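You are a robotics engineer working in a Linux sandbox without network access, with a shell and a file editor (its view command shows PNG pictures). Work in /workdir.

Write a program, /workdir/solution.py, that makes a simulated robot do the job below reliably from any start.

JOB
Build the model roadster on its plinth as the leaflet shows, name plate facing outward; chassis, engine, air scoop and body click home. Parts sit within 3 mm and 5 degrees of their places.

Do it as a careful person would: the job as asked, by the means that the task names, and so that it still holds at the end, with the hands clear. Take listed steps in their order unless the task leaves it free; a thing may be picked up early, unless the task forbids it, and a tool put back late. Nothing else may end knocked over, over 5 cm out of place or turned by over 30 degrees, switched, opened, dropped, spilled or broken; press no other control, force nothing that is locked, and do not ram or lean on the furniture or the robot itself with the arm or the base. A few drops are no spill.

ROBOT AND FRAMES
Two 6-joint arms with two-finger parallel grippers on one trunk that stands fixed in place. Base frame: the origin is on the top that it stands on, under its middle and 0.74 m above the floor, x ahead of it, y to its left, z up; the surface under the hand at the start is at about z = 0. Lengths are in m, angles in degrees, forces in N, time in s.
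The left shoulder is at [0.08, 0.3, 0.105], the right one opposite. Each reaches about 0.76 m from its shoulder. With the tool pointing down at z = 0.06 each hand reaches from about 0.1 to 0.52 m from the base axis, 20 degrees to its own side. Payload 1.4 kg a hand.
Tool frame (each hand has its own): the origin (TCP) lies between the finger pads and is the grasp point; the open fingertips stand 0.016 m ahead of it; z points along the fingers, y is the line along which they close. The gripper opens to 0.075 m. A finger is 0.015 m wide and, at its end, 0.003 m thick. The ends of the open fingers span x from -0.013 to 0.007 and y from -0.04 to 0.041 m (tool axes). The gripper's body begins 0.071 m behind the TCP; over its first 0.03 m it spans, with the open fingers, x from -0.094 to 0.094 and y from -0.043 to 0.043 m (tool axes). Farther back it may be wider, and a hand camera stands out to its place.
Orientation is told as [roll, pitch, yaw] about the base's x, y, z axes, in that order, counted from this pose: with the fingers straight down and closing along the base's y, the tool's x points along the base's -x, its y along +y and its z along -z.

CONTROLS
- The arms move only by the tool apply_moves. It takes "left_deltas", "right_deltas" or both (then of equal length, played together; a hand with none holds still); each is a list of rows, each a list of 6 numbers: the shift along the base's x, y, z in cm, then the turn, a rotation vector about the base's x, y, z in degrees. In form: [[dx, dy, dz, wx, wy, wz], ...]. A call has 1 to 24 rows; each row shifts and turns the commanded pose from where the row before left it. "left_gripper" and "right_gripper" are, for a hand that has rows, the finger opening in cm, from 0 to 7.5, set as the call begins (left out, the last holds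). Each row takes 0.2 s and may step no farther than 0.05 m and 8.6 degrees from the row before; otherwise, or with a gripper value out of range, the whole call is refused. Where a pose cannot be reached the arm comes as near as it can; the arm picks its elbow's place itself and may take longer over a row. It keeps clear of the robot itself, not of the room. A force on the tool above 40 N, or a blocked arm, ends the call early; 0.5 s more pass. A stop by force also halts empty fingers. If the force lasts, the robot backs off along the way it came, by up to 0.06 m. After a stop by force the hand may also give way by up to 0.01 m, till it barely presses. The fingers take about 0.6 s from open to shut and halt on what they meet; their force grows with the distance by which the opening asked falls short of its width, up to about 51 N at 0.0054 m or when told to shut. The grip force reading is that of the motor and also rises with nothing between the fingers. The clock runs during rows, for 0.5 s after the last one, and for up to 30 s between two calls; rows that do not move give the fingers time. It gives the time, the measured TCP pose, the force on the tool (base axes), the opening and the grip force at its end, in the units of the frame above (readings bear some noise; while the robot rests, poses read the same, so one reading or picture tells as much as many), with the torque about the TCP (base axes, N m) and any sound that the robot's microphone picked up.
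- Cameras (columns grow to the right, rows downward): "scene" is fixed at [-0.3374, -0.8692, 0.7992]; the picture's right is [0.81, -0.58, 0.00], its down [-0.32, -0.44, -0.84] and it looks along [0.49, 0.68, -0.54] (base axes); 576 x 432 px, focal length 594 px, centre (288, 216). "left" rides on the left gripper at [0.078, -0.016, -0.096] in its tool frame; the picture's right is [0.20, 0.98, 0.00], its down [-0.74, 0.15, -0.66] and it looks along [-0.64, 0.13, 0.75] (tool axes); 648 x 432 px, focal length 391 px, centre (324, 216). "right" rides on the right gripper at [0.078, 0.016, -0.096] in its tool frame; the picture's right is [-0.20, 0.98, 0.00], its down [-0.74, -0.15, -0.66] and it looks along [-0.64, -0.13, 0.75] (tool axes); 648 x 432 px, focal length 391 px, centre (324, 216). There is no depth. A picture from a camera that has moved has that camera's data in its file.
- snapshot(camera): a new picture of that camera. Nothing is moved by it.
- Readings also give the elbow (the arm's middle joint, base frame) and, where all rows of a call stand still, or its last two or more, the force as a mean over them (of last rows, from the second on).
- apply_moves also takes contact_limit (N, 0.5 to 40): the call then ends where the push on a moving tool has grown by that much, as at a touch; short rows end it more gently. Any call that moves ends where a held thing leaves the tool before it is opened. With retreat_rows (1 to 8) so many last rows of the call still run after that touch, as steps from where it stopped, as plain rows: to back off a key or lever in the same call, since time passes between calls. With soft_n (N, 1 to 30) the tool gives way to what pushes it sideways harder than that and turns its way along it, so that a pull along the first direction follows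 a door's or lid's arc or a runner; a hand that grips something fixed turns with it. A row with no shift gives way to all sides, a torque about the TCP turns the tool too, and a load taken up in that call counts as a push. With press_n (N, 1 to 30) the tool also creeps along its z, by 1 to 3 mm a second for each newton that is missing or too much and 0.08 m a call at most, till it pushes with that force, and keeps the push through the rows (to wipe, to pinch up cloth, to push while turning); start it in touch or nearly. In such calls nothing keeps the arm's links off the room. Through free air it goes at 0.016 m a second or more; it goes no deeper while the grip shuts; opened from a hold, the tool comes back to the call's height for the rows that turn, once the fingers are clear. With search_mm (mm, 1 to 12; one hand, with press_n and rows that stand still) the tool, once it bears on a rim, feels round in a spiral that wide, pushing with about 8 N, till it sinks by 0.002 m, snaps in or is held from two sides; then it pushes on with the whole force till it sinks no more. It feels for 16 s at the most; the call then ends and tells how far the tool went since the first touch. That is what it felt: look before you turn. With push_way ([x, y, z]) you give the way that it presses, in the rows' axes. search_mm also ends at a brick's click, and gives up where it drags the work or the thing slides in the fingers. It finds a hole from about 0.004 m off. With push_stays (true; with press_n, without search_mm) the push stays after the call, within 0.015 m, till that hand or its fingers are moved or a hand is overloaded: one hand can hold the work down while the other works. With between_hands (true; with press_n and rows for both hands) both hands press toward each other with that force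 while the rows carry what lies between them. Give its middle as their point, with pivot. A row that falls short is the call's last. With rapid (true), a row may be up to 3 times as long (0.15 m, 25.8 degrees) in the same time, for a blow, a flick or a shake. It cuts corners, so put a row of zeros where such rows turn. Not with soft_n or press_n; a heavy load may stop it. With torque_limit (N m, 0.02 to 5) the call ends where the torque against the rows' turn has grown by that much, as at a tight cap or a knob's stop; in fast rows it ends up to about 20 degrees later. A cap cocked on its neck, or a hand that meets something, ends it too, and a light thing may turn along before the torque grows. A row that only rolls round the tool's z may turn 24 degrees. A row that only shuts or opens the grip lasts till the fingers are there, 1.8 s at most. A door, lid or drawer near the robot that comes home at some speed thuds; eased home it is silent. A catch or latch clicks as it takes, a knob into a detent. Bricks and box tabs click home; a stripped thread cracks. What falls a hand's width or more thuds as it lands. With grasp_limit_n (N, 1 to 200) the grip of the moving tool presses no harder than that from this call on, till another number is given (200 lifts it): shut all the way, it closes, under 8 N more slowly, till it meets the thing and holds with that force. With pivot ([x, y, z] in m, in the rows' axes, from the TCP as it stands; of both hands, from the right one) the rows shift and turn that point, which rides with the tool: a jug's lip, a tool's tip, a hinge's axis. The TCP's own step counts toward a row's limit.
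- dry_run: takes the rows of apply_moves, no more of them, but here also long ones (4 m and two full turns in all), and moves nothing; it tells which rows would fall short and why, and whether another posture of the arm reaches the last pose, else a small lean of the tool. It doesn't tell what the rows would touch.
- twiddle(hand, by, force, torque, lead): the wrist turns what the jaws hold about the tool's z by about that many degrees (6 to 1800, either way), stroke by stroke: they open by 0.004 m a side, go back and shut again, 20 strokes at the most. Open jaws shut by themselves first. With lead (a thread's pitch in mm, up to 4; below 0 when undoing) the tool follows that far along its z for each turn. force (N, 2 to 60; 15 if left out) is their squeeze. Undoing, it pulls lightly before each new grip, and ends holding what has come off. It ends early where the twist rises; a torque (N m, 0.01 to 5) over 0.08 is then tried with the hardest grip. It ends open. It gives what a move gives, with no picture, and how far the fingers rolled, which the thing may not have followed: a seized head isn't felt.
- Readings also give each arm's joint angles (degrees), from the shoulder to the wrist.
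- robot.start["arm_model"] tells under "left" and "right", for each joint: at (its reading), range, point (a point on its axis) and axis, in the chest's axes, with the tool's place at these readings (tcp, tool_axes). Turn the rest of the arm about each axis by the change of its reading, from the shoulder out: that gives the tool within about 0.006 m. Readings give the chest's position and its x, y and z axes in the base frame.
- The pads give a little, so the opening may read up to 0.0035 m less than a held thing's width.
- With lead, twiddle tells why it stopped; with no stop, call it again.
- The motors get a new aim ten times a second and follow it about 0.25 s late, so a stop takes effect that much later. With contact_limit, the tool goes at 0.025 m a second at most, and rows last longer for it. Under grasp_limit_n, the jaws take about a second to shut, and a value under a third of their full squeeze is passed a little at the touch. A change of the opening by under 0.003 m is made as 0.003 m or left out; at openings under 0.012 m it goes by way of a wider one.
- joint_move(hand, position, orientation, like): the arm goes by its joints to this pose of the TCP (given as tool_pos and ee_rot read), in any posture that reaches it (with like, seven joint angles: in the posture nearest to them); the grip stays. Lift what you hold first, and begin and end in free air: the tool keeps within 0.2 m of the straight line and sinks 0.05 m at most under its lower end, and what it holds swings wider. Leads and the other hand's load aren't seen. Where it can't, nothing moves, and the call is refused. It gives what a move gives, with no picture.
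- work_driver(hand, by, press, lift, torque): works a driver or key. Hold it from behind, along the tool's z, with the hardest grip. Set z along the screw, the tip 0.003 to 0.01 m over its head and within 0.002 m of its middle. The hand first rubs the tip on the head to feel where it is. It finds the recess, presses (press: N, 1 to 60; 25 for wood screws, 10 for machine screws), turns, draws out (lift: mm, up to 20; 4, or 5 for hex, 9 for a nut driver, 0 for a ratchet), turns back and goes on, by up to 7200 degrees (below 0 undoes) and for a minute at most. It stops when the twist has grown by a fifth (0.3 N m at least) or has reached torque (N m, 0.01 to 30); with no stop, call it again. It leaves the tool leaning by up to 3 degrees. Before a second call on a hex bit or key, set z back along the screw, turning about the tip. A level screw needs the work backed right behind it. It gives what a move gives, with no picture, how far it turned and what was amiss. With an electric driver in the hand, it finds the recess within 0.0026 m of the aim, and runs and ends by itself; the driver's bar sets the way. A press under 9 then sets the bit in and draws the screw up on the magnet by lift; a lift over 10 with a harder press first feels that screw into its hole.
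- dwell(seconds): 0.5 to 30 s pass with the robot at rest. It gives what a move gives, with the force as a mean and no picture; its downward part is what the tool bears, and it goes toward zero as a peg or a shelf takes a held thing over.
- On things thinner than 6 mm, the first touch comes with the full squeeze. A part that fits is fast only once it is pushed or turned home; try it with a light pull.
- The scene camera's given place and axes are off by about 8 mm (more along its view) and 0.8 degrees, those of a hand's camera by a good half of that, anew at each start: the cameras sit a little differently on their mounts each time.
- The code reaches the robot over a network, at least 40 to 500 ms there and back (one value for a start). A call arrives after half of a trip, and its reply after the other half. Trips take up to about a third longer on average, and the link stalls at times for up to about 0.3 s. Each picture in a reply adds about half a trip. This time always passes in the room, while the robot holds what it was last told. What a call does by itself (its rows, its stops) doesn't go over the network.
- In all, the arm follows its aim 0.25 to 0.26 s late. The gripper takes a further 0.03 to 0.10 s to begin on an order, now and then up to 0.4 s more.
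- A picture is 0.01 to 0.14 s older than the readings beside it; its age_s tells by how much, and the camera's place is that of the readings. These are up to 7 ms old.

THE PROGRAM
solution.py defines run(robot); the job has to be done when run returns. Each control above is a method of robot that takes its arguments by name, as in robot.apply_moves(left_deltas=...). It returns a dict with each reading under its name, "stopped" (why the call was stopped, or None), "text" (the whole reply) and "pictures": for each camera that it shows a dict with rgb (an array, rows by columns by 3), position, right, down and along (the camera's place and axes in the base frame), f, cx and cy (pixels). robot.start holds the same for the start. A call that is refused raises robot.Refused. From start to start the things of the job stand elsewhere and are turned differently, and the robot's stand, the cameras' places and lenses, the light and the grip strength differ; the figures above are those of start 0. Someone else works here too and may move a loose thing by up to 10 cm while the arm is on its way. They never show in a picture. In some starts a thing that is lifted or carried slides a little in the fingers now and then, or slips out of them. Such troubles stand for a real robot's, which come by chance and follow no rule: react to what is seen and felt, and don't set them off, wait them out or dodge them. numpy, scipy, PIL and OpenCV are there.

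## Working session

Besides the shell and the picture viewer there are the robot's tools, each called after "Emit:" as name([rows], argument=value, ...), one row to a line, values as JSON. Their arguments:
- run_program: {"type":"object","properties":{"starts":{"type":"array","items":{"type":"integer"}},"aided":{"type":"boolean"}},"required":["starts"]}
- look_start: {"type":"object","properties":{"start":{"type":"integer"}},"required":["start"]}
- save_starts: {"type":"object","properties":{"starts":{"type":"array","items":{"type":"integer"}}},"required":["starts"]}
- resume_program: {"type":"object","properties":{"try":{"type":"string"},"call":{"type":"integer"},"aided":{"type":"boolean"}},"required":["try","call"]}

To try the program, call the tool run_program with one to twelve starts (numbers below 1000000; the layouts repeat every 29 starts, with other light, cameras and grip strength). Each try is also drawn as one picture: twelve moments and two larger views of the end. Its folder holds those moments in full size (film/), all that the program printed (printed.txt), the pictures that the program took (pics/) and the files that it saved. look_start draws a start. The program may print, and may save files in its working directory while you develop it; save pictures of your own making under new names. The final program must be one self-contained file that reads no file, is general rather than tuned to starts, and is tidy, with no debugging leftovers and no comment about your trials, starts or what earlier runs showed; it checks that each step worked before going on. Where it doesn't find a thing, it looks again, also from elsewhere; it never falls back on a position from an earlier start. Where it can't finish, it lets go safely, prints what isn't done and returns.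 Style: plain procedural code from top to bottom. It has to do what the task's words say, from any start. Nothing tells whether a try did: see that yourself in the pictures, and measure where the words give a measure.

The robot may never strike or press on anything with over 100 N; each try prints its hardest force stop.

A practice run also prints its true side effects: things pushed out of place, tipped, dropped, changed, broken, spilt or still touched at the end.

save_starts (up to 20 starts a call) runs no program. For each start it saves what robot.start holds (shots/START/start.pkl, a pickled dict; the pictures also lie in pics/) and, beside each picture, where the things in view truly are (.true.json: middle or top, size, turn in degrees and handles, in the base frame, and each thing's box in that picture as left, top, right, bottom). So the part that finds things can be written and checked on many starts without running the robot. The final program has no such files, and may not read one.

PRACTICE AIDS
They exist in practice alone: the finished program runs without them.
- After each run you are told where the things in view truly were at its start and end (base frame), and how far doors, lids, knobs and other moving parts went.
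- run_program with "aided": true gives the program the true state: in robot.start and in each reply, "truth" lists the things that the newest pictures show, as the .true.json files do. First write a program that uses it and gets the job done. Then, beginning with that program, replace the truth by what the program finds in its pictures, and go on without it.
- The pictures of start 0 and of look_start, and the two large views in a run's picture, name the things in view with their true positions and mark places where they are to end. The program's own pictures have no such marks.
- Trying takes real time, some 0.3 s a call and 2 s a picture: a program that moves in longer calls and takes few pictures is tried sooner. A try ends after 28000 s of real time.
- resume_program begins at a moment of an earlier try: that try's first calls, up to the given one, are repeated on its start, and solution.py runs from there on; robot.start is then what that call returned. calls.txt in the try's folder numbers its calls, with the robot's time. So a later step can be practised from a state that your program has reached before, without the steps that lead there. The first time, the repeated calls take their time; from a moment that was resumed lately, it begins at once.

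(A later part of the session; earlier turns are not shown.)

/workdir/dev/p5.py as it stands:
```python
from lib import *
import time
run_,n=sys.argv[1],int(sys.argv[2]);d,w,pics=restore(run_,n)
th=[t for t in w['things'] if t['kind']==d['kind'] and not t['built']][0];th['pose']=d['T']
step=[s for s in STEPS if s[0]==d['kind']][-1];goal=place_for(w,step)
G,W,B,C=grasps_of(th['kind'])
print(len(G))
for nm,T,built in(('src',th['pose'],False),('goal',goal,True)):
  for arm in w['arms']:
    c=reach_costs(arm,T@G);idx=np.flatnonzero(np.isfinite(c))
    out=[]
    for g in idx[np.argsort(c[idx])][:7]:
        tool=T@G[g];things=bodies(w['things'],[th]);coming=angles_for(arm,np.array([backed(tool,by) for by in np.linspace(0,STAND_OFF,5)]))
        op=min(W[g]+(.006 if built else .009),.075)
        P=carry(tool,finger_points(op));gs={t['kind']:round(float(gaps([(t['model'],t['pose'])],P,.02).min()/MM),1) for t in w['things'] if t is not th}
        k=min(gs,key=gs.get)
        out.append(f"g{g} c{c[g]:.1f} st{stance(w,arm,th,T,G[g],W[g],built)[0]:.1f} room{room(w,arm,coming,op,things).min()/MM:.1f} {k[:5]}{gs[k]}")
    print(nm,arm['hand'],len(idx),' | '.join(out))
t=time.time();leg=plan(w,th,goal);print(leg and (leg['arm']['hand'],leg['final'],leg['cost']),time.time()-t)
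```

Emit:
run_program(starts=[47,51,34,35,36,37,40,42,43,44])

```text
start 47: the program ran to its end; ended at 1724 s after 754 calls; force stops 0; side effects: none; picture: runs/026_start47/film.png
truly, at the start (base frame, m): model plinth middle [0.364, 0.084, 0.019], turned -164.0 degrees; thin-tyred axle middle [0.386, 0.404, 0.022], turned 0.0 degrees; fat-tyred axle middle [0.384, 0.28, 0.025], turned 0.0 degrees; model radiator middle [0.511, 0.263, 0.006], turned 12.0 degrees; bucket seat middle [0.473, -0.234, 0.022], turned 18.0 degrees; spare wheel middle [0.377, -0.276, 0.015], turned -78.0 degrees; model windscreen middle [0.424, -0.143, 0.02], turned -168.0 degrees; name plate middle [0.445, -0.246, 0.019], turned -78.0 degrees; model chassis middle [0.31, 0.336, 0.019], turned -90.0 degrees; model engine middle [0.495, 0.405, 0.016], turned -162.0 degrees; air scoop middle [0.262, 0.378, 0.008], turned 86.0 degrees; roadster body middle [0.291, -0.236, 0.023], turned -83.0 degrees; chassis parts board middle [0.38, 0.34, 0.005], turned -90.0 degrees; coach parts board middle [0.359, -0.213, 0.008], turned -78.0 degrees; flannel middle [0.326, 0.6, 0.016], its own corners [[0.442, 0.65, 0.001], [0.378, 0.567, 0.001], [0.248, 0.531, 0.001], [0.252, 0.681, 0.001]], 33% lying open; roadster leaflet middle [0.616, 0.039, 0.133], turned -89.0 degrees
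truly, at the end (base frame, m): model plinth middle [0.364, 0.084, 0.019], turned -164.0 degrees; thin-tyred axle middle [0.302, 0.059, 0.03], turned 16.0 degrees; fat-tyred axle middle [0.421, 0.094, 0.033], turned -164.0 degrees; model radiator middle [0.288, 0.054, 0.057], turned -163.0 degrees; spare wheel middle [0.427, 0.095, 0.073], turned 32.0 degrees; name plate middle [0.348, 0.14, 0.027], turned -164.0 degrees; model chassis middle [0.362, 0.075, 0.041], turned -164.0 degrees; model engine middle [0.317, 0.062, 0.053], turned -164.0 degrees; air scoop middle [0.318, 0.062, 0.067], turned -164.0 degrees; roadster body middle [0.395, 0.085, 0.059], turned -163.0 degrees; flannel middle [0.326, 0.6, 0.016], its own corners [[0.442, 0.65, 0.001], [0.378, 0.567, 0.001], [0.248, 0.531, 0.001], [0.252, 0.681, 0.001]], 33% lying open; chassis parts board middle [0.38, 0.338, 0.005], turned -90.0 degrees; orange t-shirt middle [0.115, -0.666, 0.026], its own corners (two of the hem, then the upper outer ends) [[0.026, -0.619, 0.002], [0.143, -0.737, 0.002], [0.162, -0.715, 0.016], [0.093, -0.592, 0.001]], the middle of its top edge [0.223, -0.73, 0.008], 20% lying open; coach parts board middle [0.36, -0.213, 0.008], turned -78.0 degrees
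The roadster is built.

start 51: the program ran to its end; ended at 2060 s after 850 calls; force stops 0; side effects: none; picture: runs/026_start51/film.png
truly, at the start (base frame, m): model plinth middle [0.366, 0.079, 0.019], turned -98.0 degrees; thin-tyred axle middle [0.336, 0.404, 0.022], turned 0.0 degrees; fat-tyred axle middle [0.334, 0.28, 0.025], turned 0.0 degrees; model radiator middle [0.392, 0.372, 0.021], turned -87.0 degrees; bucket seat middle [0.345, -0.088, 0.022], turned -154.0 degrees; bucket seat middle [0.413, -0.33, 0.01], turned 0.0 degrees; spare wheel middle [0.335, -0.255, 0.015], turned -90.0 degrees; model windscreen middle [0.408, -0.135, 0.02], turned 180.0 degrees; name plate middle [0.408, -0.24, 0.019], turned -90.0 degrees; model chassis middle [0.26, 0.336, 0.019], turned -90.0 degrees; model engine middle [0.42, 0.29, 0.017], turned 45.0 degrees; air scoop middle [0.446, 0.233, 0.012], turned -116.0 degrees; roadster body middle [0.218, -0.159, 0.023], turned 52.0 degrees; chassis parts board middle [0.33, 0.34, 0.005], turned -90.0 degrees; coach parts board middle [0.33, -0.19, 0.008], turned -90.0 degrees; roadster leaflet middle [0.57, 0.07, 0.133], turned -90.0 degrees
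truly, at the end (base frame, m): model plinth middle [0.366, 0.079, 0.019], turned -98.0 degrees; thin-tyred axle middle [0.364, 0.013, 0.03], turned 82.0 degrees; fat-tyred axle middle [0.38, 0.136, 0.033], turned 82.0 degrees; model radiator middle [0.362, -0.002, 0.057], turned -98.0 degrees; bucket seat middle [0.388, 0.106, 0.063], turned -97.0 degrees; bucket seat middle [0.366, 0.109, 0.063], turned -97.0 degrees; spare wheel middle [0.335, -0.255, 0.015], turned -90.0 degrees; model windscreen middle [0.408, -0.135, 0.02], turned 180.0 degrees; name plate middle [0.408, -0.24, 0.019], turned -90.0 degrees; model chassis middle [0.372, 0.074, 0.041], turned -98.0 degrees; model engine middle [0.366, 0.027, 0.053], turned -97.0 degrees; air scoop middle [0.366, 0.028, 0.067], turned -96.0 degrees; roadster body middle [0.377, 0.108, 0.059], turned -98.0 degrees; coach parts board middle [0.33, -0.19, 0.008], turned -90.0 degrees; flannel middle [0.276, 0.6, 0.016], its own corners [[0.392, 0.65, 0.001], [0.328, 0.567, 0.001], [0.197, 0.531, 0.001], [0.202, 0.681, 0.001]], 33% lying open; chassis parts board middle [0.33, 0.34, 0.005], turned -90.0 degrees

start 34: the program ran to its end; ended at 975 s after 544 calls; force stops 0; side effects: none; picture: runs/026_start34/film.png
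truly, at the start (base frame, m): model plinth middle [0.274, 0.076, 0.019], turned -89.0 degrees; thin-tyred axle middle [0.336, 0.404, 0.022], turned 0.0 degrees; fat-tyred axle middle [0.314, 0.278, 0.026], turned -147.0 degrees; model radiator middle [0.289, 0.407, 0.021], turned -170.0 degrees; bucket seat middle [0.35, -0.069, 0.02], turned -76.0 degrees; bucket seat middle [0.449, -0.099, 0.02], turned -33.0 degrees; spare wheel middle [0.335, -0.255, 0.015], turned -90.0 degrees; model windscreen middle [0.408, -0.135, 0.02], turned -180.0 degrees; name plate middle [0.408, -0.24, 0.019], turned -90.0 degrees; model chassis middle [0.211, 0.327, 0.017], turned 81.0 degrees; model engine middle [0.452, 0.396, 0.015], turned 17.0 degrees; air scoop middle [0.408, 0.34, 0.014], turned -90.0 degrees; roadster body middle [0.227, -0.115, 0.023], turned -4.0 degrees; chassis parts board middle [0.33, 0.34, 0.005], turned -90.0 degrees; coach parts board middle [0.33, -0.19, 0.008], turned -90.0 degrees; roadster leaflet middle [0.57, 0.07, 0.133], turned -90.0 degrees
truly, at the end (base frame, m): model plinth middle [0.276, 0.075, 0.019], turned -88.0 degrees; thin-tyred axle middle [0.285, 0.009, 0.03], turned -88.0 degrees; fat-tyred axle middle [0.281, 0.133, 0.033], turned -88.0 degrees; model radiator middle [0.287, -0.006, 0.057], turned -88.0 degrees; bucket seat middle [0.294, 0.105, 0.063], turned -88.0 degrees; bucket seat middle [0.272, 0.104, 0.063], turned -88.0 degrees; spare wheel middle [0.282, 0.138, 0.073], turned 0.0 degrees; model windscreen middle [0.284, 0.07, 0.073], turned 92.0 degrees; name plate middle [0.218, 0.072, 0.027], turned -88.0 degrees; model chassis middle [0.284, 0.071, 0.041], turned -88.0 degrees; model engine middle [0.286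, 0.024, 0.053], turned -88.0 degrees; air scoop middle [0.286, 0.025, 0.067], turned -88.0 degrees; roadster body middle [0.283, 0.105, 0.059], turned -88.0 degrees; flannel middle [0.276, 0.6, 0.016], its own corners [[0.392, 0.65, 0.001], [0.328, 0.567, 0.001], [0.198, 0.531, 0.001], [0.202, 0.681, 0.001]], 33% lying open; chassis parts board middle [0.33, 0.34, 0.005], turned -90.0 degrees; orange t-shirt middle [0.065, -0.666, 0.026], its own corners (two of the hem, then the upper outer ends) [[-0.024, -0.619, 0.002], [0.093, -0.737, 0.002], [0.112, -0.715, 0.016], [0.043, -0.592, 0.001]], the middle of its top edge [0.173, -0.73, 0.008], 20% lying open
The roadster is built.

start 35: the program ran to its end; ended at 1876 s after 844 calls; force stops 0; side effects: none; picture: runs/026_start35/film.png
truly, at the start (base frame, m): model plinth middle [0.371, 0.062, 0.019], turned 16.0 degrees; thin-tyred axle middle [0.387, 0.407, 0.022], turned -1.0 degrees; fat-tyred axle middle [0.384, 0.283, 0.025], turned -1.0 degrees; model radiator middle [0.391, 0.199, 0.015], turned -85.0 degrees; bucket seat middle [0.409, -0.19, 0.022], turned 25.0 degrees; spare wheel middle [0.387, -0.26, 0.015], turned -85.0 degrees; model windscreen middle [0.45, -0.134, 0.02], turned -175.0 degrees; name plate middle [0.459, -0.239, 0.019], turned -85.0 degrees; model chassis middle [0.28, 0.288, 0.019], turned 118.0 degrees; model engine middle [0.489, 0.399, 0.017], turned -173.0 degrees; air scoop middle [0.486, 0.244, 0.014], turned 137.0 degrees; chassis parts board middle [0.38, 0.343, 0.005], turned -91.0 degrees; coach parts board middle [0.377, -0.195, 0.008], turned -85.0 degrees; roadster leaflet middle [0.613, 0.047, 0.133], turned -90.0 degrees; flannel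 middle [0.326, 0.6, 0.016], its own corners [[0.442, 0.65, 0.001], [0.378, 0.567, 0.001], [0.248, 0.531, 0.001], [0.252, 0.681, 0.001]], 33% lying open
truly, at the end (base frame, m): model plinth middle [0.371, 0.062, 0.019], turned 16.0 degrees; thin-tyred axle middle [0.432, 0.088, 0.03], turned 16.0 degrees; fat-tyred axle middle [0.312, 0.054, 0.033], turned -164.0 degrees; model radiator middle [0.447, 0.092, 0.057], turned 16.0 degrees; bucket seat middle [0.344, 0.05, 0.063], turned 16.0 degrees; spare wheel middle [0.387, -0.26, 0.015], turned -85.0 degrees; model windscreen middle [0.45, -0.134, 0.02], turned -175.0 degrees; name plate middle [0.459, -0.239, 0.019], turned -85.0 degrees; model chassis middle [0.373, 0.07, 0.041], turned 16.0 degrees; model engine middle [0.419, 0.083, 0.053], turned 16.0 degrees; air scoop middle [0.417, 0.083, 0.067], turned 16.0 degrees; roadster body middle [0.34, 0.061, 0.059], turned 15.0 degrees; coach parts board middle [0.377, -0.195, 0.008], turned -85.0 degrees; flannel middle [0.326, 0.6, 0.016], its own corners [[0.442, 0.65, 0.001], [0.378, 0.567, 0.001], [0.248, 0.531, 0.001], [0.252, 0.681, 0.001]], 33% lying open; chassis parts board middle [0.38, 0.344, 0.005], turned -91.0 degrees; roadster leaflet middle [0.613, 0.047, 0.133], turned -90.0 degrees

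start 36: the program ran to its end; ended at 1802 s after 931 calls; force stops 0; side effects: none; picture: runs/026_start36/film.png
truly, at the start (base frame, m): model plinth middle [0.306, 0.068, 0.019], turned 147.0 degrees; thin-tyred axle middle [0.384, 0.408, 0.022], turned -1.0 degrees; fat-tyred axle middle [0.285, 0.347, 0.025], turned 169.0 degrees; model radiator middle [0.441, 0.294, 0.021], turned 168.0 degrees; bucket seat middle [0.392, -0.053, 0.014], turned -106.0 degrees; bucket seat middle [0.275, -0.092, 0.022], turned 45.0 degrees; spare wheel middle [0.38, -0.257, 0.015], turned -92.0 degrees; model windscreen middle [0.458, -0.141, 0.02], turned 178.0 degrees; name plate middle [0.453, -0.246, 0.019], turned -92.0 degrees; model chassis middle [0.256, 0.245, 0.018], turned 171.0 degrees; model engine middle [0.496, 0.401, 0.015], turned -72.0 degrees; air scoop middle [0.277, 0.421, 0.014], turned 158.0 degrees; roadster body middle [0.271, -0.21, 0.023], turned 26.0 degrees; chassis parts board middle [0.377, 0.344, 0.005], turned -91.0 degrees; coach parts board middle [0.378, -0.192, 0.008], turned -92.0 degrees; roadster leaflet middle [0.609, 0.11, 0.133], turned -90.0 degrees
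truly, at the end (base frame, m): model plinth middle [0.306, 0.068, 0.019], turned 147.0 degrees; thin-tyred axle middle [0.247, 0.098, 0.03], turned 147.0 degrees; fat-tyred axle middle [0.351, 0.03, 0.033], turned -33.0 degrees; model radiator middle [0.234, 0.106, 0.057], turned 147.0 degrees; bucket seat middle [0.333, 0.056, 0.063], turned 147.0 degrees; bucket seat middle [0.32, 0.036, 0.063], turned 146.0 degrees; spare wheel middle [0.355, 0.028, 0.073], turned -67.0 degrees; model windscreen middle [0.297, 0.065, 0.073], turned 147.0 degrees; name plate middle [0.436, -0.243, 0.012], turned 88.0 degrees; model chassis middle [0.299, 0.064, 0.041], turned 147.0 degrees; model engine middle [0.259, 0.09, 0.053], turned 146.0 degrees; roadster body middle [0.327, 0.046, 0.059], turned 147.0 degrees; flannel middle [0.326, 0.6, 0.016], its own corners [[0.442, 0.65, 0.001], [0.378, 0.567, 0.001], [0.246, 0.53, 0.002], [0.252, 0.681, 0.001]], 33% lying open; chassis parts board middle [0.381, 0.345, 0.005], turned -92.0 degrees; coach parts board middle [0.375, -0.192, 0.008], turned -93.0 degrees

start 37: the program ran to its end; ended at 1897 s after 904 calls; force stops 0; side effects: none; picture: runs/026_start37/film.png
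truly, at the start (base frame, m): model plinth middle [0.39, 0.079, 0.019], turned -176.0 degrees; thin-tyred axle middle [0.386, 0.404, 0.022], turned 0.0 degrees; fat-tyred axle middle [0.409, 0.245, 0.023], turned 175.0 degrees; model radiator middle [0.496, 0.191, 0.015], turned 156.0 degrees; bucket seat middle [0.317, -0.048, 0.016], turned -27.0 degrees; bucket seat middle [0.396, -0.192, 0.022], turned -39.0 degrees; spare wheel middle [0.377, -0.266, 0.015], turned -85.0 degrees; model windscreen middle [0.44, -0.14, 0.02], turned -175.0 degrees; name plate middle [0.449, -0.245, 0.019], turned -85.0 degrees; model chassis middle [0.263, 0.329, 0.018], turned -36.0 degrees; model engine middle [0.496, 0.402, 0.015], turned -88.0 degrees; air scoop middle [0.431, 0.427, 0.014], turned 28.0 degrees; roadster body middle [0.296, -0.283, 0.023], turned 84.0 degrees; chassis parts board middle [0.38, 0.34, 0.005], turned -90.0 degrees; coach parts board middle [0.367, -0.201, 0.008], turned -85.0 degrees; roadster leaflet middle [0.62, 0.07, 0.133], turned -90.0 degrees
truly, at the end (base frame, m): model plinth middle [0.389, 0.08, 0.019], turned -177.0 degrees; thin-tyred axle middle [0.323, 0.07, 0.03], turned 3.0 degrees; fat-tyred axle middle [0.447, 0.076, 0.033], turned 3.0 degrees; bucket seat middle [0.418, 0.086, 0.063], turned -177.0 degrees; bucket seat middle [0.419, 0.063, 0.063], turned -177.0 degrees; spare wheel middle [0.377, -0.266, 0.015], turned -85.0 degrees; model chassis middle [0.386, 0.072, 0.041], turned -177.0 degrees; model engine middle [0.338, 0.07, 0.053], turned -176.0 degrees; roadster body middle [0.419, 0.074, 0.059], turned -177.0 degrees; chassis parts board middle [0.38, 0.34, 0.005], turned -90.0 degrees; flannel middle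 [0.326, 0.6, 0.016], its own corners [[0.442, 0.65, 0.001], [0.378, 0.567, 0.001], [0.248, 0.531, 0.001], [0.252, 0.681, 0.001]], 33% lying open; orange t-shirt middle [0.115, -0.666, 0.026], its own corners (two of the hem, then the upper outer ends) [[0.026, -0.619, 0.002], [0.143, -0.737, 0.002], [0.162, -0.715, 0.016], [0.093, -0.592, 0.001]], the middle of its top edge [0.223, -0.73, 0.008], 20% lying open; coach parts board middle [0.367, -0.201, 0.008], turned -85.0 degrees; roadster leaflet middle [0.62, 0.07, 0.133], turned -90.0 degrees

start 40: the program ran to its end; ended at 1319 s after 608 calls; force stops 0; side effects: none; picture: runs/026_start40/film.png
truly, at the start (base frame, m): model plinth middle [0.27, 0.105, 0.019], turned -173.0 degrees; thin-tyred axle middle [0.339, 0.402, 0.022], turned 2.0 degrees; fat-tyred axle middle [0.342, 0.278, 0.025], turned 2.0 degrees; model radiator middle [0.415, 0.23, 0.021], turned -91.0 degrees; bucket seat middle [0.365, -0.075, 0.019], turned -16.0 degrees; bucket seat middle [0.276, -0.289, 0.022], turned -153.0 degrees; spare wheel middle [0.338, -0.261, 0.015], turned -89.0 degrees; model windscreen middle [0.409, -0.141, 0.02], turned -179.0 degrees; name plate middle [0.41, -0.246, 0.019], turned -89.0 degrees; model chassis middle [0.242, 0.294, 0.019], turned 81.0 degrees; model engine middle [0.426, 0.274, 0.017], turned -22.0 degrees; air scoop middle [0.379, 0.364, 0.014], turned 84.0 degrees; roadster body middle [0.259, -0.145, 0.023], turned 102.0 degrees; chassis parts board middle [0.335, 0.338, 0.005], turned -88.0 degrees; coach parts board middle [0.332, -0.196, 0.008], turned -89.0 degrees; roadster leaflet middle [0.567, -0.014, 0.133], turned -90.0 degrees
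truly, at the end (base frame, m): model plinth middle [0.27, 0.105, 0.019], turned -173.0 degrees; thin-tyred axle middle [0.205, 0.092, 0.03], turned 7.0 degrees; fat-tyred axle middle [0.328, 0.105, 0.033], turned 7.0 degrees; bucket seat middle [0.302, 0.09, 0.063], turned -173.0 degrees; bucket seat middle [0.299, 0.113, 0.063], turned -173.0 degrees; spare wheel middle [0.333, 0.105, 0.073], turned 13.0 degrees; model windscreen middle [0.266, 0.097, 0.073], turned -173.0 degrees; name plate middle [0.264, 0.164, 0.027], turned -173.0 degrees; model chassis middle [0.267, 0.097, 0.041], turned -173.0 degrees; model engine middle [0.22, 0.092, 0.053], turned -174.0 degrees; air scoop middle [0.221, 0.092, 0.067], turned -174.0 degrees; roadster body middle [0.301, 0.101, 0.059], turned -173.0 degrees; flannel middle [0.276, 0.6, 0.016], its own corners [[0.392, 0.65, 0.001], [0.328, 0.567, 0.001], [0.197, 0.53, 0.001], [0.202, 0.681, 0.001]], 33% lying open; chassis parts board middle [0.336, 0.338, 0.005], turned -88.0 degrees; orange t-shirt middle [0.065, -0.666, 0.026], its own corners (two of the hem, then the upper outer ends) [[-0.024, -0.619, 0.002], [0.093, -0.737, 0.002], [0.112, -0.715, 0.016], [0.043, -0.592, 0.001]], the middle of its top edge [0.173, -0.73, 0.008], 20% lying open; coach parts board middle [0.33, -0.196, 0.008], turned -90.0 degrees
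The roadster is built.

start 42: the program ran to its end; ended at 1006 s after 561 calls; force stops 0; side effects: none; picture: runs/026_start42/film.png
truly, at the start (base frame, m): model plinth middle [0.351, 0.039, 0.019], turned -172.0 degrees; thin-tyred axle middle [0.391, 0.402, 0.022], turned 0.0 degrees; fat-tyred axle middle [0.5, 0.383, 0.023], turned -61.0 degrees; model radiator middle [0.462, 0.243, 0.021], turned 135.0 degrees; spare wheel middle [0.385, -0.255, 0.015], turned -90.0 degrees; model windscreen middle [0.458, -0.135, 0.02], turned 180.0 degrees; name plate middle [0.458, -0.24, 0.019], turned -90.0 degrees; model chassis middle [0.268, 0.405, 0.018], turned -179.0 degrees; model engine middle [0.33, 0.34, 0.017], turned 98.0 degrees; air scoop middle [0.33, 0.241, 0.014], turned 34.0 degrees; roadster body middle [0.286, -0.214, 0.023], turned -42.0 degrees; chassis parts board middle [0.385, 0.338, 0.005], turned -90.0 degrees; coach parts board middle [0.38, -0.19, 0.008], turned -90.0 degrees; roadster leaflet middle [0.618, 0.11, 0.133], turned -89.0 degrees; flannel middle [0.326, 0.6, 0.016], its own corners [[0.442, 0.65, 0.001], [0.378, 0.567, 0.001], [0.248, 0.531, 0.001], [0.252, 0.681, 0.001]], 33% lying open
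truly, at the end (base frame, m): model plinth middle [0.351, 0.039, 0.019], turned -172.0 degrees; thin-tyred axle middle [0.286, 0.023, 0.03], turned 8.0 degrees; fat-tyred axle middle [0.41, 0.041, 0.033], turned -172.0 degrees; model radiator middle [0.271, 0.019, 0.057], turned -172.0 degrees; bucket seat middle [0.383, 0.025, 0.063], turned -172.0 degrees; bucket seat middle [0.379, 0.048, 0.063], turned -171.0 degrees; spare wheel middle [0.414, 0.041, 0.073], turned -162.0 degrees; model windscreen middle [0.346, 0.031, 0.073], turned -171.0 degrees; name plate middle [0.342, 0.097, 0.027], turned -171.0 degrees; model chassis middle [0.348, 0.031, 0.041], turned -171.0 degrees; model engine middle [0.301, 0.024, 0.053], turned -172.0 degrees; air scoop middle [0.302, 0.024, 0.067], turned -171.0 degrees; roadster body middle [0.381, 0.036, 0.059], turned -172.0 degrees; flannel middle [0.326, 0.6, 0.016], its own corners [[0.442, 0.65, 0.001], [0.378, 0.567, 0.001], [0.248, 0.531, 0.001], [0.252, 0.681, 0.001]], 33% lying open; chassis parts board middle [0.385, 0.338, 0.005], turned -90.0 degrees; orange t-shirt middle [0.115, -0.666, 0.026], its own corners (two of the hem, then the upper outer ends) [[0.026, -0.619, 0.002], [0.143, -0.737, 0.002], [0.162, -0.715, 0.016], [0.093, -0.592, 0.001]], the middle of its top edge [0.223, -0.73, 0.008], 20% lying open
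The roadster is built.

start 43: the program ran to its end; ended at 2412 s after 886 calls; force stops 0; side effects: none; picture: runs/026_start43/film.png
truly, at the start (base frame, m): model plinth middle [0.335, 0.12, 0.019], turned -175.0 degrees; thin-tyred axle middle [0.336, 0.404, 0.022], turned 0.0 degrees; fat-tyred axle middle [0.334, 0.28, 0.025], turned 0.0 degrees; model radiator middle [0.38, 0.322, 0.021], turned -168.0 degrees; bucket seat middle [0.382, -0.049, 0.016], turned -39.0 degrees; bucket seat middle [0.375, -0.222, 0.022], turned 6.0 degrees; spare wheel middle [0.337, -0.265, 0.015], turned -86.0 degrees; model windscreen middle [0.401, -0.141, 0.02], turned -176.0 degrees; name plate middle [0.409, -0.245, 0.019], turned -86.0 degrees; model chassis middle [0.236, 0.365, 0.019], turned -100.0 degrees; model engine middle [0.408, 0.414, 0.017], turned -90.0 degrees; air scoop middle [0.417, 0.322, 0.014], turned -137.0 degrees; roadster body middle [0.23, -0.124, 0.023], turned 120.0 degrees; chassis parts board middle [0.33, 0.34, 0.005], turned -90.0 degrees; coach parts board middle [0.327, -0.201, 0.008], turned -86.0 degrees; roadster leaflet middle [0.569, 0.073, 0.133], turned -90.0 degrees
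truly, at the end (base frame, m): model plinth middle [0.335, 0.121, 0.019], turned -175.0 degrees; thin-tyred axle middle [0.271, 0.108, 0.03], turned 5.0 degrees; fat-tyred axle middle [0.394, 0.118, 0.033], turned -175.0 degrees; model radiator middle [0.255, 0.106, 0.057], turned -176.0 degrees; bucket seat middle [0.366, 0.104, 0.063], turned -175.0 degrees; bucket seat middle [0.364, 0.127, 0.063], turned -175.0 degrees; spare wheel middle [0.337, -0.265, 0.015], turned -86.0 degrees; model windscreen middle [0.401, -0.141, 0.02], turned -176.0 degrees; name plate middle [0.409, -0.245, 0.019], turned -86.0 degrees; model chassis middle [0.332, 0.113, 0.041], turned -175.0 degrees; model engine middle [0.285, 0.109, 0.053], turned -176.0 degrees; air scoop middle [0.286, 0.109, 0.067], turned -176.0 degrees; roadster body middle [0.366, 0.116, 0.059], turned -175.0 degrees; flannel middle [0.276, 0.6, 0.016], its own corners [[0.392, 0.65, 0.001], [0.328, 0.567, 0.001], [0.198, 0.531, 0.001], [0.202, 0.681, 0.001]], 33% lying open; chassis parts board middle [0.33, 0.34, 0.005], turned -90.0 degrees; coach parts board middle [0.327, -0.201, 0.008], turned -86.0 degrees

start 44: the program ran to its end; ended at 1502 s after 801 calls; force stops 0; side effects: none; picture: runs/026_start44/film.png
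truly, at the start (base frame, m): model plinth middle [0.32, 0.064, 0.019], turned 166.0 degrees; thin-tyred axle middle [0.376, 0.415, 0.022], turned -12.0 degrees; fat-tyred axle middle [0.402, 0.294, 0.025], turned -12.0 degrees; model radiator middle [0.491, 0.324, 0.015], turned 169.0 degrees; bucket seat middle [0.38, -0.094, 0.022], turned 78.0 degrees; bucket seat middle [0.316, -0.25, 0.022], turned -72.0 degrees; spare wheel middle [0.398, -0.255, 0.015], turned -83.0 degrees; model windscreen middle [0.457, -0.127, 0.02], turned -173.0 degrees; name plate middle [0.469, -0.231, 0.019], turned -83.0 degrees; model chassis middle [0.293, 0.398, 0.019], turned 93.0 degrees; model engine middle [0.485, 0.392, 0.016], turned -52.0 degrees; air scoop middle [0.437, 0.336, 0.014], turned -99.0 degrees; roadster body middle [0.314, -0.132, 0.023], turned -87.0 degrees; chassis parts board middle [0.357, 0.353, 0.005], turned -102.0 degrees; coach parts board middle [0.386, -0.191, 0.008], turned -83.0 degrees; roadster leaflet middle [0.62, 0.07, 0.133], turned -90.0 degrees
truly, at the end (base frame, m): model plinth middle [0.32, 0.064, 0.019], turned 166.0 degrees; fat-tyred axle middle [0.375, 0.042, 0.033], turned 166.0 degrees; bucket seat middle [0.344, 0.038, 0.063], turned 165.0 degrees; bucket seat middle [0.35, 0.06, 0.063], turned 166.0 degrees; spare wheel middle [0.379, 0.041, 0.073], turned -9.0 degrees; model windscreen middle [0.313, 0.058, 0.073], turned 166.0 degrees; name plate middle [0.335, 0.12, 0.027], turned 166.0 degrees; model chassis middle [0.314, 0.058, 0.041], turned 166.0 degrees; roadster body middle [0.347, 0.049, 0.059], turned 166.0 degrees; flannel middle [0.324, 0.599, 0.015], its own corners [[0.442, 0.65, 0.001], [0.378,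 0.567, 0.001], [0.243, 0.523, 0.001], [0.252, 0.681, 0.001]], 35% lying open; chassis parts board middle [0.357, 0.353, 0.005], turned -102.0 degrees; orange t-shirt middle [0.115, -0.666, 0.026], its own corners (two of the hem, then the upper outer ends) [[0.026, -0.619, 0.002], [0.143, -0.737, 0.002], [0.162, -0.715, 0.016], [0.093, -0.592, 0.001]], the middle of its top edge [0.223, -0.73, 0.008], 20% lying open; coach parts board middle [0.385, -0.191, 0.008], turned -84.0 degrees
The roadster is built.
```

```bash
cd /workdir; cat > sm.sh <<'E'
#!/bin/sh
python /workdir/sm.py "$@" | sed -E 's/(rear|fron|chas|engi|radi|seat|spar|wind|name|air |body)@[0-9]+:(S|ccc+)?i\[[LR][0-9]+ [0-9/]+\]g\+*vw?w?\+?(c|cc|\*) //g'
E
chmod +x sm.sh; ./sm.sh 026
```

```text
026_start34 air @272:i[L14 7/7]gv*r body@410:ccci[L58 7/7]gvwww* cccccc END 543c 128p 202s
026_start35 body@436:ccci[R~58 0/0]gccci[L58 7/7]gvw* i[none]Si[none]Si[none]Si[none]Si[none]Si[none]Si[none]Si[none]Si[none]Si[none]CAPPED END 843c 281p 585s
026_start36 engi@195:ii[L35 9/22]gvw* seat@369:i[L~10 52/37]gi[R7 14/14]gvc body@505:ccci[R~58 0/0]gccci[L58 7/7]gv*r i[R~4 0/0]gi[none]Si[none]Si[none]Si[none]Si[none]Si[none]Si[none]CAPPED END 930c 281p 436s
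026_start37 chas@181:i[L~50 3/0]gi[L50 0/0]gv* engi@234:i[L35 4/23]gvwww+vwww* air @336:ii[L22 7/7]gvwww+vwww+vw* seat@424:i[R~7 0/0]gi[R~7 0/0]gi[L7 14/14]gvc body@560:ccci[R~58 0/0]gccci[L58 7/7]gv* i[none]Si[none]Si[none]Si[none]Si[none]Si[none]Si[none]Si[none]Si[none]CAPPED END 903c 281p 1274s
026_start40 seat@342:i[L~7 10/7]gi[L7 0/0]gvwcc seat@415:i[R~7 0/0]gi[R7 22/22]gvc cccccc END 607c 140p 205s
026_start42 engi@181:i[L36 0/0]gvwww* body@408:ccci[R~58 0/0]gccci[L58 7/7]gv* cccccc END 560c 140p 198s
026_start43 seat@331:i[R~7 7/7]gi[L7 14/14]gvc seat@409:i[R~7 0/0]gi[L7 22/22]gvwc i[none]Si[none]Si[none]Si[none]Si[none]Si[none]Si[none]Si[none]Si[none]Si[none]CAPPED END 885c 281p 1338s
026_start44 engi@398:i[L35 18/23]gvwww+vwww+vwww+vwww+vwww+vwww+vwww+vwwwSi[L35 12/14]gvww+vwww+vwww* seat@589:i[R~7 0/0]gi[L7 7/7]gvwwcc ccccccc END 800c 185p 256s
026_start47 engi@193:ii[L36 9/22]gvw* radi@387:ii[none]Sii[L~30 0/0]gi[none]Si[L~30 0/0]gi[L30 29/59]gvcc seat@549:i[R~7 0/0]gi[L7 22/22]gvwcc ccccccc END 753c 196p 342s
026_start51 engi@203:ii[L36 7/8]gv* seat@385:i[R~7 37/52]gi[L7 22/22]gvc i[none]Si[none]Si[none]Si[none]Si[none]Si[none]Si[none]Si[none]Si[none]Si[none]CAPPED END 849c 281p 1341s
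```

```bash
cd /workdir/dev && for s in 35 37 43 51 36; do grep -B1 -m1 "PLAN.*none" ../runs/026_start$s/log.txt; done; for s in 35 37 43 51; do n=$(grep -B1 -m1 "PLAN.*none" ../runs/026_start$s/log.txt | grep -o '#[0-9]*' | tr -d '#'); timeout 130 python p5.py 026_start$s $n; done
```

```text
[444 121s] inspect spare wheel #104 [ 380. -263.   15.] yaw -76 up [-0.0, 0.0, 1.0] [(1.75, 0), (0.82, 4)] 3.2
[444 153s] PLAN spare wheel none
[567 203s] inspect spare wheel #129 [ 379. -265.   15.] yaw -76 up [0.0, -0.0, 1.0] [(1.72, 0), (1.02, 3)] 3.3
[567 311s] PLAN spare wheel none
[466 136s] inspect spare wheel #100 [ 350. -269.   15.] yaw -89 up [-0.0, 0.01, 1.0] [(1.74, 0), (1.05, 1), (1.04, 2)] 3.1
[466 247s] PLAN spare wheel none
[450 171s] inspect spare wheel #99 [ 334. -254.   15.] yaw -83 up [0.0, -0.0, 1.0] [(1.71, 0), (1.17, 2)] 3.3
[450 293s] PLAN spare wheel none
[629 283s] inspect name plate #133 [ 450. -236.   10.] yaw 89 up [0.0, -0.95, -0.32] [(1.75, 0), (1.23, 179), (1.23, 179), (0.94, 179)] 4.0
[629 293s] PLAN name plate none
2304
src left 16 g432 c3.8 st0.4 room5.0 coach5.0 | g1584 c3.8 st0.3 room6.6 coach6.6 | g1585 c3.8 st0.0 room6.6 coach6.6 | g433 c3.8 st0.0 room5.0 coach5.0 | g434 c3.8 st0.2 room5.0 coach5.0 | g1586 c3.8 st0.1 room6.5 coach6.6 | g1583 c5.3 stinf room-3.5 coach6.3
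src right 372 g1751 c0.1 st0.0 room9.9 coach9.9 | g599 c0.1 st0.0 room7.9 coach7.9 | g576 c0.1 st0.0 room7.9 coach7.9 | g1728 c0.1 st0.0 room9.9 coach9.9 | g1729 c0.1 st0.0 room9.9 coach9.9 | g577 c0.1 st0.0 room7.9 coach7.9 | g578 c0.1 st0.0 room7.9 coach7.9
goal left 372 g579 c0.1 stinf room-1.1 seat-1.1 | g1731 c0.1 stinf room-0.1 seat-0.1 | g589 c0.1 st0.9 room2.5 body2.5 | g1741 c0.1 st0.4 room4.5 body4.5 | g578 c0.1 st2.7 room1.0 seat1.0 | g1730 c0.1 st1.5 room2.1 seat2.1 | g1742 c0.1 st0.6 room4.3 seat4.3
goal right 331 g1738 c0.1 st1.4 room4.3 body4.5 | g586 c0.1 st1.8 room2.5 body2.5 | g585 c0.1 stinf room0.4 body2.5 | g620 c0.1 stinf room-0.8 seat-0.7 | g1772 c0.1 stinf room-0.3 seat1.0 | g596 c0.1 stinf room-0.4 seat1.2 | g1748 c0.1 stinf room-0.3 seat2.9
None 21.261836051940918
2304
src left 16 g434 c3.8 st0.3 room4.9 coach4.9 | g1586 c3.8 st0.3 room6.5 coach6.5 | g1585 c3.9 st0.0 room6.5 coach6.5 | g433 c3.9 st0.0 room4.9 coach4.9 | g432 c3.9 st0.5 room4.9 coach4.9 | g1584 c3.9 st0.4 room6.5 coach6.5 | g1563 c5.3 stinf room-3.8 coach6.2
src right 368 g584 c0.1 st0.0 room7.8 coach7.8 | g1736 c0.1 st0.0 room9.8 coach9.8 | g1735 c0.1 st0.0 room9.8 coach9.8 | g583 c0.1 st0.0 room7.8 coach7.8 | g585 c0.1 st0.0 room7.8 coach7.8 | g1737 c0.1 st0.0 room9.8 coach9.8 | g1734 c0.1 st0.0 room9.8 coach9.8
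goal left 265 g1793 c0.2 stinf room-0.1 seat1.9 | g641 c0.2 stinf room-0.4 seat1.4 | g617 c0.2 stinf room-0.5 seat1.3 | g1769 c0.3 stinf room-0.1 seat1.5 | g665 c0.5 stinf room-0.3 body1.3 | g1817 c0.5 stinf room-0.1 seat2.2 | g627 c0.5 stinf room-1.9 body1.6
goal right 100 g703 c1.4 stinf room-0.1 seat-0.1 | g1855 c1.4 stinf room-0.1 seat-0.1 | g679 c1.6 stinf roomnan seat-0.1 | g1831 c1.7 stinf roomnan seat-0.1 | g492 c1.7 stinf room0.2 body0.3 | g1644 c1.7 stinf room2.0 body2.1 | g1645 c1.7 st2.6 room2.0 body2.1
None 78.94952917098999
2304
src left 22 g432 c3.8 st0.1 room5.0 coach5.0 | g1584 c3.8 st0.1 room6.5 coach6.5 | g1585 c3.9 st0.0 room6.5 coach6.5 | g433 c3.9 st0.0 room5.0 coach5.0 | g434 c3.9 st0.0 room5.0 coach5.0 | g1586 c3.9 st0.0 room6.5 coach6.5 | g1587 c3.9 st0.0 room6.5 coach6.5
src right 371 g1751 c0.1 st0.0 room9.8 coach9.8 | g599 c0.1 st0.0 room7.8 coach7.8 | g576 c0.1 st0.0 room7.8 coach7.8 | g1728 c0.1 st0.0 room9.8 coach9.8 | g1741 c0.1 st0.0 room9.8 coach9.8 | g589 c0.1 st0.0 room7.8 coach7.8 | g577 c0.1 st0.0 room7.8 coach7.8
goal left 324 g1755 c0.1 stinf room-1.2 body4.0 | g603 c0.1 stinf room-1.3 body2.0 | g617 c0.1 stinf room-0.5 seat1.3 | g1769 c0.1 stinf room-0.1 seat1.5 | g593 c0.1 stinf room-0.5 seat1.0 | g579 c0.2 stinf room-1.1 body2.5 | g1745 c0.2 stinf room-0.0 seat1.2
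goal right 108 g1847 c1.3 stinf room-2.9 seat-2.9 | g695 c1.3 stinf room-3.4 seat-3.4 | g1871 c1.6 stinf room-2.9 seat-2.9 | g719 c1.7 stinf room-3.2 seat-3.2 | g497 c1.7 stinf room-1.5 seat-1.5 | g1649 c1.7 stinf room-1.4 seat-1.4 | g1648 c1.7 stinf room-2.2 body2.1
None 77.43089747428894
```

```bash
cd /workdir && grep -A22 "inspect name plate" runs/026_start36/log.txt | head -30; grep -A150 "inspect engine" runs/026_start44/log.txt | grep -v "refit plinth" | cut -c1-110 | head -120
```

```text
[598 279s] inspect name plate #131 [ 467. -239.   19.] yaw -91 up [-0.0, -0.0, 1.0] [(1.8, 0), (1.57, 179), (1.54, 179), (1.28, 179)] 1.8
[598 280s] PLAN name plate right ('lay-by', (array([ 468., -239.,   19.]), 'yaw', 88, 'up', [-0.0, -0.0, 1.0])) width 4 tilt 0 0 cost 8.8
[601 281s]   refit name plate #132 0.71 [-1.3  0.1 -0.  -0.2  1.  -0.7]
[605 281s]   gripped 3.1 of 4.0 [0.3 0.3 0.9 0.5 0.1 0. ]
[629 283s] inspect name plate #133 [ 450. -236.   10.] yaw 89 up [0.0, -0.95, -0.32] [(1.75, 0), (1.23, 179), (1.23, 179), (0.94, 179)] 4.0
[629 293s] PLAN name plate none
[662 300s] survey [('chass', 386, 351), ('coach', 388, -186), ('plint', 315, 74), ('leafl', 623, 118), ('name ', 449, -236)]
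[672 303s] inspect name plate #134 [ 450. -237.   11.] yaw 88 up [-0.01, -0.95, -0.32] [(1.81, 0), (1.53, 17), (1.28, 179), (1.28, 179)] 3.9
[672 320s] PLAN name plate none
[707 326s] survey [('chass', 386, 351), ('coach', 388, -186), ('plint', 315, 73), ('leafl', 623, 118), ('name ', 450, -236)]
[717 328s] inspect name plate #135 [ 450. -237.   11.] yaw 89 up [-0.0, -0.95, -0.32] [(1.79, 0), (1.52, 15), (1.27, 179), (1.26, 179)] 3.9
[717 338s] PLAN name plate none
[754 344s] survey [('chass', 386, 351), ('coach', 388, -186), ('plint', 315, 73), ('leafl', 623, 118), ('name ', 450, -235)]
[760 346s] inspect name plate #136 [ 450. -237.   11.] yaw 89 up [-0.0, -0.94, -0.33] [(1.74, 0), (1.22, 14), (1.21, 179), (1.21, 179)] 4.0
[760 357s] PLAN name plate none
[796 367s] survey [('chass', 386, 351), ('coach', 388, -186), ('plint', 315, 73), ('leafl', 623, 118), ('name ', 449, -236)]
[806 370s] inspect name plate #137 [ 451. -236.   11.] yaw 89 up [0.0, -0.95, -0.33] [(1.8, 0), (1.54, 16), (1.27, 179), (1.27, 179)] 3.9
[806 384s] PLAN name plate none
[843 389s] survey [('chass', 386, 351), ('coach', 388, -186), ('plint', 315, 73), ('leafl', 623, 118), ('name ', 449, -236)]
[853 392s] inspect name plate #138 [ 450. -237.   11.] yaw 89 up [-0.0, -0.95, -0.32] [(1.81, 0), (1.54, 16), (1.28, 179), (1.28, 179)] 3.9
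[853 406s] PLAN name plate none
[887 415s] survey [('chass', 386, 351), ('coach', 388, -186), ('plint', 315, 73), ('leafl', 623, 118), ('name ', 449, -236)]
[897 419s] inspect name plate #139 [ 450. -237.   11.] yaw 89 up [-0.0, -0.95, -0.32] [(1.8, 0), (1.51, 15), (1.27, 179), (1.27, 179)] 3.9
[897 434s] PLAN name plate none
[930 436s] CAPPED
[930 436s] END 281
[159 62s] inspect engine #30 [489. 391.  17.] yaw -51 up [-0.21, -0.15, 0.97] [(1.63, 0), (1.46, 179), (1.08, 
[159 62s] PLAN engine left final width 35 tilt 18 23 cost 2.3
[161 63s]   refit engine #31 0.63 [-0.9  1.1  0.1 -0.3  0.1  0.9]
[167 63s]   gripped 34.2 of 35.0 [-0.6  0.3  0.3 -0.   0.1  0.2]
[170 63s]   load #32 0.59 [-4.4  0.  -0.   0.5 -3.2 -0.5]
[174 64s]   load #33 0.59 [-0.1  0.  -0.   0.2 -0.8 -0.2]
[177 65s]   load #35 0.61 [ 0.   0.1 -0.   0.1  0.  -0.1]
[179 65s]   hover [-0.3 -0.4  9.3  0.   0.1 -0.1]
[181 65s]   down 3 0 [-0.2  0.   5.2  0.1  0.1 -0.1] 34.2
[182 65s]   down 3 5 [ 0.9  2.   6.2  0.6 -0.  -0.1] 34.2
[183 65s]   down 2 7 [-0.1  3.   6.3  0.5 -0.1  0.2] 34.2
[184 65s]   down 2.5 10 [-1.8  4.5  6.5  0.6  0.1  0.5] 34.2
[185 65s]   down 1 0 [-2.5  4.   6.6  0.   0.2  0.4] 34.2
[188 66s]   load #37 0.59 [ 0.1  0.1  0.  -0.   0.5  0. ]
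[191 70s]   load2 #40 0.55 [ 0.8  0.  -1.   0.   0.2  0. ]
[192 70s]   hover [ 0.1 -0.4 10.2  0.   0.1 -0.1]
[194 70s]   down 3 0 [-0.3  0.4  6.6 -0.   0.2  0.2] 34.2
[195 70s]   down 3 5 [-0.7  0.3  6.5 -0.2  0.2  0.3] 34.2
[196 70s]   down 2 7 [-1.7  1.2  7.1  0.2  0.6  0.2] 34.2
[197 70s]   down 2.5 10 [-2.6  3.9  7.   0.1  0.7  0.4] 34.2
[198 70s]   down 1 0 [-2.6  3.9  7.3  0.   0.6  0.4] 34.2
[201 71s]   load #41 0.61 [-0.1  0.   0.   0.1 -0.3  0.1]
[204 73s]   load2 #44 0.56 [ 0.2 -0.1 -0.2  0.3  0.4  0. ]
[205 73s]   hover [ 0.3  1.   9.6 -0.1 -0.1  0.3]
[207 73s]   down 3 0 [ 0.7  0.5  6.2 -0.  -0.1 -0. ] 34.2
[208 73s]   down 3 5 [ 0.2  1.1  6.7  0.   0.  -0. ] 34.2
[209 73s]   down 2 7 [-0.2  3.3  7.   0.3 -0.3  0.2] 34.2
[210 73s]   down 2.5 10 [-2.9  6.   7.1  1.   0.5  0.4] 34.2
[211 73s]   down 1 0 [-3.3  5.9  7.2  0.3  0.4 -0. ] 34.2
[215 74s]   load #45 0.59 [-0.  -0.1  0.  -0.1 -0.1  0. ]
[218 77s]   load2 #48 0.56 [-0.2  0.   0.2 -0.  -0.  -0. ]
[220 77s]   hover [ 0.4 -0.8  9.5  0.  -0.   0.1]
[222 77s]   down 3 0 [ 0.3 -0.7  6.3  0.   0.   0. ] 34.2
[223 77s]   down 3 5 [-1.   0.1  6.4 -0.4  0.1 -0.2] 34.2
[224 77s]   down 2 7 [ 0.2  3.7  7.1  0.7 -0.2  0.6] 34.2
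[225 77s]   down 2.5 10 [-3.8  3.7  6.8  0.3  0.8  0.3] 34.2
[226 77s]   down 1 0 [-3.8  3.8  7.  -0.1  0.4  0.2] 34.2
[229 77s]   load #49 0.6 [ 0.   0.   0.   0.  -0.1 -0.1]
[232 80s]   load2 #52 0.58 [ 0.  -0.  -0.1  0.1  0.1 -0.1]
[234 80s]   hover [-1.5  0.1  9.2  0.1  0.  -0.2]
[236 80s]   down 3 0 [-1.5  0.4  7.1 -0.1 -0.2  0.1] 34.2
[237 80s]   down 3 5 [-1.1  0.9  6.6  0.   0.   0.2] 34.2
[238 80s]   down 2 7 [-3.5  3.2  6.8  0.1  0.5  0. ] 34.2
[239 80s]   down 2.5 10 [-3.7  3.2  7.1  0.5  1.   0.3] 34.2
[240 80s]   down 1 0 [-3.5  3.8  7.1  0.   0.3  0.4] 34.2
[243 80s]   load #53 0.6 [ 0.   0.   0.  -0.  -0.2  0. ]
[246 83s]   load2 #56 0.55 [ 0.2 -0.  -0.2  0.1  0.1 -0.1]
[248 83s]   hover [ 0.6  0.7  9.9  0.   0.2 -0. ]
[250 83s]   down 3 0 [-0.5  1.4  6.9 -0.2 -0.  -0.1] 34.2
[251 83s]   down 3 5 [-0.5  1.8  6.8  0.3  0.2  0.3] 34.2
[252 83s]   down 2 7 [-2.2  3.7  7.   0.7  0.7  0.5] 34.2
[253 83s]   down 2.5 10 [-3.   6.9  7.2  1.2  0.4  0.6] 34.2
[254 83s]   down 1 0 [-2.5  7.5  7.3  0.6 -0.3  0.3] 34.2
[257 84s]   load #57 0.6 [-0.   0.1  0.  -0.1 -0.3  0.1]
[260 86s]   load2 #60 0.58 [ 0.4 -0.  -0.5  0.1  0.1  0.1]
[261 86s]   hover [-0.4 -1.4 10.1 -0.2  0.   0. ]
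[263 86s]   down 3 0 [-0.6 -0.5  6.5 -0.  -0.   0.1] 34.2
[264 86s]   down 3 5 [-1.1  1.7  6.5  0.2 -0.3  0.1] 34.2
[265 86s]   down 2 7 [-2.7  3.9  6.6  0.3  0.3 -0.1] 34.2
[266 86s]   down 2.5 10 [-2.8  5.6  6.9  1.2  0.5  0.1] 34.2
[267 86s]   down 1 0 [-3.   5.8  7.1  0.6 -0.   0.1] 34.2
[270 87s]   load #61 0.59 [ 0.  -0.   0.   0.   0.1 -0. ]
[273 89s]   load2 #64 0.57 [-0.3  0.1  0.3  0.  -0.1  0. ]
[276 89s]   hover [-0.8  0.9 10.1 -0.1  0.1  0.1]
[278 89s]   down 3 0 [-1.2  1.6  6.6 -0.4 -0.3  0. ] 34.2
[279 89s]   down 3 5 [-1.5  2.8  6.6  0.7  0.3 -0. ] 34.2
[280 89s]   down 2 7 [-0.3  3.5  6.9  0.9 -0.  -0.1] 34.2
[281 89s]   down 2.5 10 [-3.5  6.7  6.9  1.1  0.3  0.5] 34.2
[282 89s]   down 1 0 [-2.9  7.5  6.8  0.2 -0.1  0.4] 34.2
[289 91s]   load #65 0.57 [ 0.2 -0.3  0.   0.   0.5 -0.2]
[332 113s] survey [('chass', 360, 352), ('coach', 390, -192), ('plint', 324, 63), ('leafl', 628, 68), ('body',
[339 117s] inspect engine #66 [491. 389.  17.] yaw -51 up [-0.18, -0.14, 0.97] [(1.65, 0), (1.53, 179), (1.08,
[339 118s] PLAN engine left final width 35 tilt 12 14 cost 2.1
[341 118s]   refit engine #67 0.65 [ 0.  -0.4 -0.   0.  -0.  -0. ]
[347 118s]   gripped 33.9 of 35.0 [ 0.9  0.3  0.9 -0.3  0.1  0.1]
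[350 119s]   load #68 0.59 [-1.5 -0.1  0.   0.4  1.4 -0.6]
[354 120s]   load #69 0.6 [-0.2  0.1  0.1  0.1 -5.5 -0.1]
[356 120s]   load #71 0.6 [ 0.   0.1  0.  -0.   0.9 -0. ]
[357 120s]   hover [-0.1 -0.   9.4 -0.   0.3 -0.3]
[359 120s]   down 3 0 [-0.3 -0.5  6.   0.1 -0.   0.1] 33.9
[360 121s]   down 3 5 [-2.1 -0.2  6.5 -0.1  0.5  0.2] 33.9
[361 121s]   down 2 7 [-4.8  1.7  6.5  0.1  0.6 -0. ] 33.9
[362 121s]   down 1 0 [-5.1  1.4  6.7  0.1  0.6 -0.1] 33.9
[365 121s]   load #73 0.6 [-0.1  0.   0.1 -0.1  0.1  0. ]
[368 125s]   load2 #76 0.57 [-0.   0.  -0.  -0.2 -0.1  0.1]
[370 125s]   hover [-0.1  0.6  9.5  0.1 -0.1  0. ]
[372 125s]   down 3 0 [-0.  -0.   6.2 -0.2 -0.1  0. ] 33.9
[373 125s]   down 3 5 [ 0.1  0.   6.5 -0.1 -0.   0.2] 33.9
[374 125s]   down 2 7 [-3.6  1.8  6.8  0.4  0.4 -0.1] 33.9
[375 125s]   down 2.5 10 [-4.9  2.2  6.9  0.3  0.3 -0.2] 33.9
[376 125s]   down 1 0 [-5.3  2.   7.2  0.1  0.3 -0.2] 33.9
[379 126s]   load #77 0.62 [ 0.5  0.   0.1  0.1  5.3 -0.1]
[382 129s]   load2 #80 0.57 [-0.5  0.  -0.3 -0.1 -3.1 -0. ]
[384 129s]   hover [-0.3  0.3 10.2 -0.1 -0.1 -0.3]
[386 129s]   down 3 0 [-0.3  1.2  6.4 -0.2 -0.1 -0.1] 33.9
[387 129s]   down 3 5 [ 0.3  2.   6.7  0.4  0.  -0.3] 33.9
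[388 129s]   down 2 7 [ 1.  -1.8  5.6 -0.5  0.1 -0.3] 33.9
[389 129s]   down 2.5 10 [ 0.6 -1.   1.2  0.2  0.  -0.2] 33.9
[390 129s]   down 7 0 [ 0.3 -1.   0.3  0.1 -0.1 -0.1] 33.9
[391 129s]   down 12 0 [-0.  -0.9 -0.3  0.1  0.  -0.2] 33.9
[392 129s]    !! ['heard: snap'] None
[392 129s]   down 17 0 [-0.3 -0.9 -1.7 -0.1 -0.1 -0.2] 33.9
[393 129s]   down 1 0 [ 0.5 -1.8 -0.5 -0.3 -0.3 -0.2] 33.9
[398 129s] DONE engine
[405 132s] inspect radiator #81 [494. 324.  16.] yaw 169 up [-0.0, -0.0, 1.0] [(1.2, 0), (0.89, 179), (0.7, 17
[405 133s] PLAN radiator left final width 30 tilt 7 7 cost 1.1
[407 134s]   refit radiator #82 0.67 [ 0.6 -0.2 -0.3 -0.  -0.2  0.5]
[412 134s]   gripped 29.1 of 30.0 [-0.3  0.2 -0.7 -0.1 -0.3  0.3]
[415 134s]   load #83 0.68 [-0.1 -0.2  0.1 -0.3 -2.7  0.4]
[417 135s]   load #84 0.74 [ 0.1 -0.   0.1 -0.2  2.2  0.1]
[419 135s]   load #86 0.74 [-0.1 -0.   0.1 -0.2  0.4  0.1]
[422 136s]   hover [-0.9  1.   9.   0.   0.2 -0. ]
[424 136s]   down 3 0 [-0.4  0.4  2.3  0.2 -0.1  0. ] 29.1
[425 136s]   down 3 5 [-0.6  0.2  0.4 -0.  -0.  -0.1] 29.1
[426 136s]   down 6 0 [-0.4  0.4  0.   0.1 -0.  -0.1] 29.1
[427 136s]   down 1 0 [-0.3  0.3  0.5  0.1 -0.  -0.1] 29.1
[432 137s]   check #89 [0.72, 0.49, 0.61, 0.6, 0.59, 0.72] [-0.7  0.6  0.8  0.8  0.8  0.5]
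[432 137s] DONE radiator
[438 140s] inspect air scoop #90 [443. 335.  15.] yaw -98 up [-0.0, -0.0, 1.0] [(1.69, 0), (0.66, 179), (0.66,
[438 141s] PLAN air scoop left final width 14 tilt 0 0 cost 0.3
```

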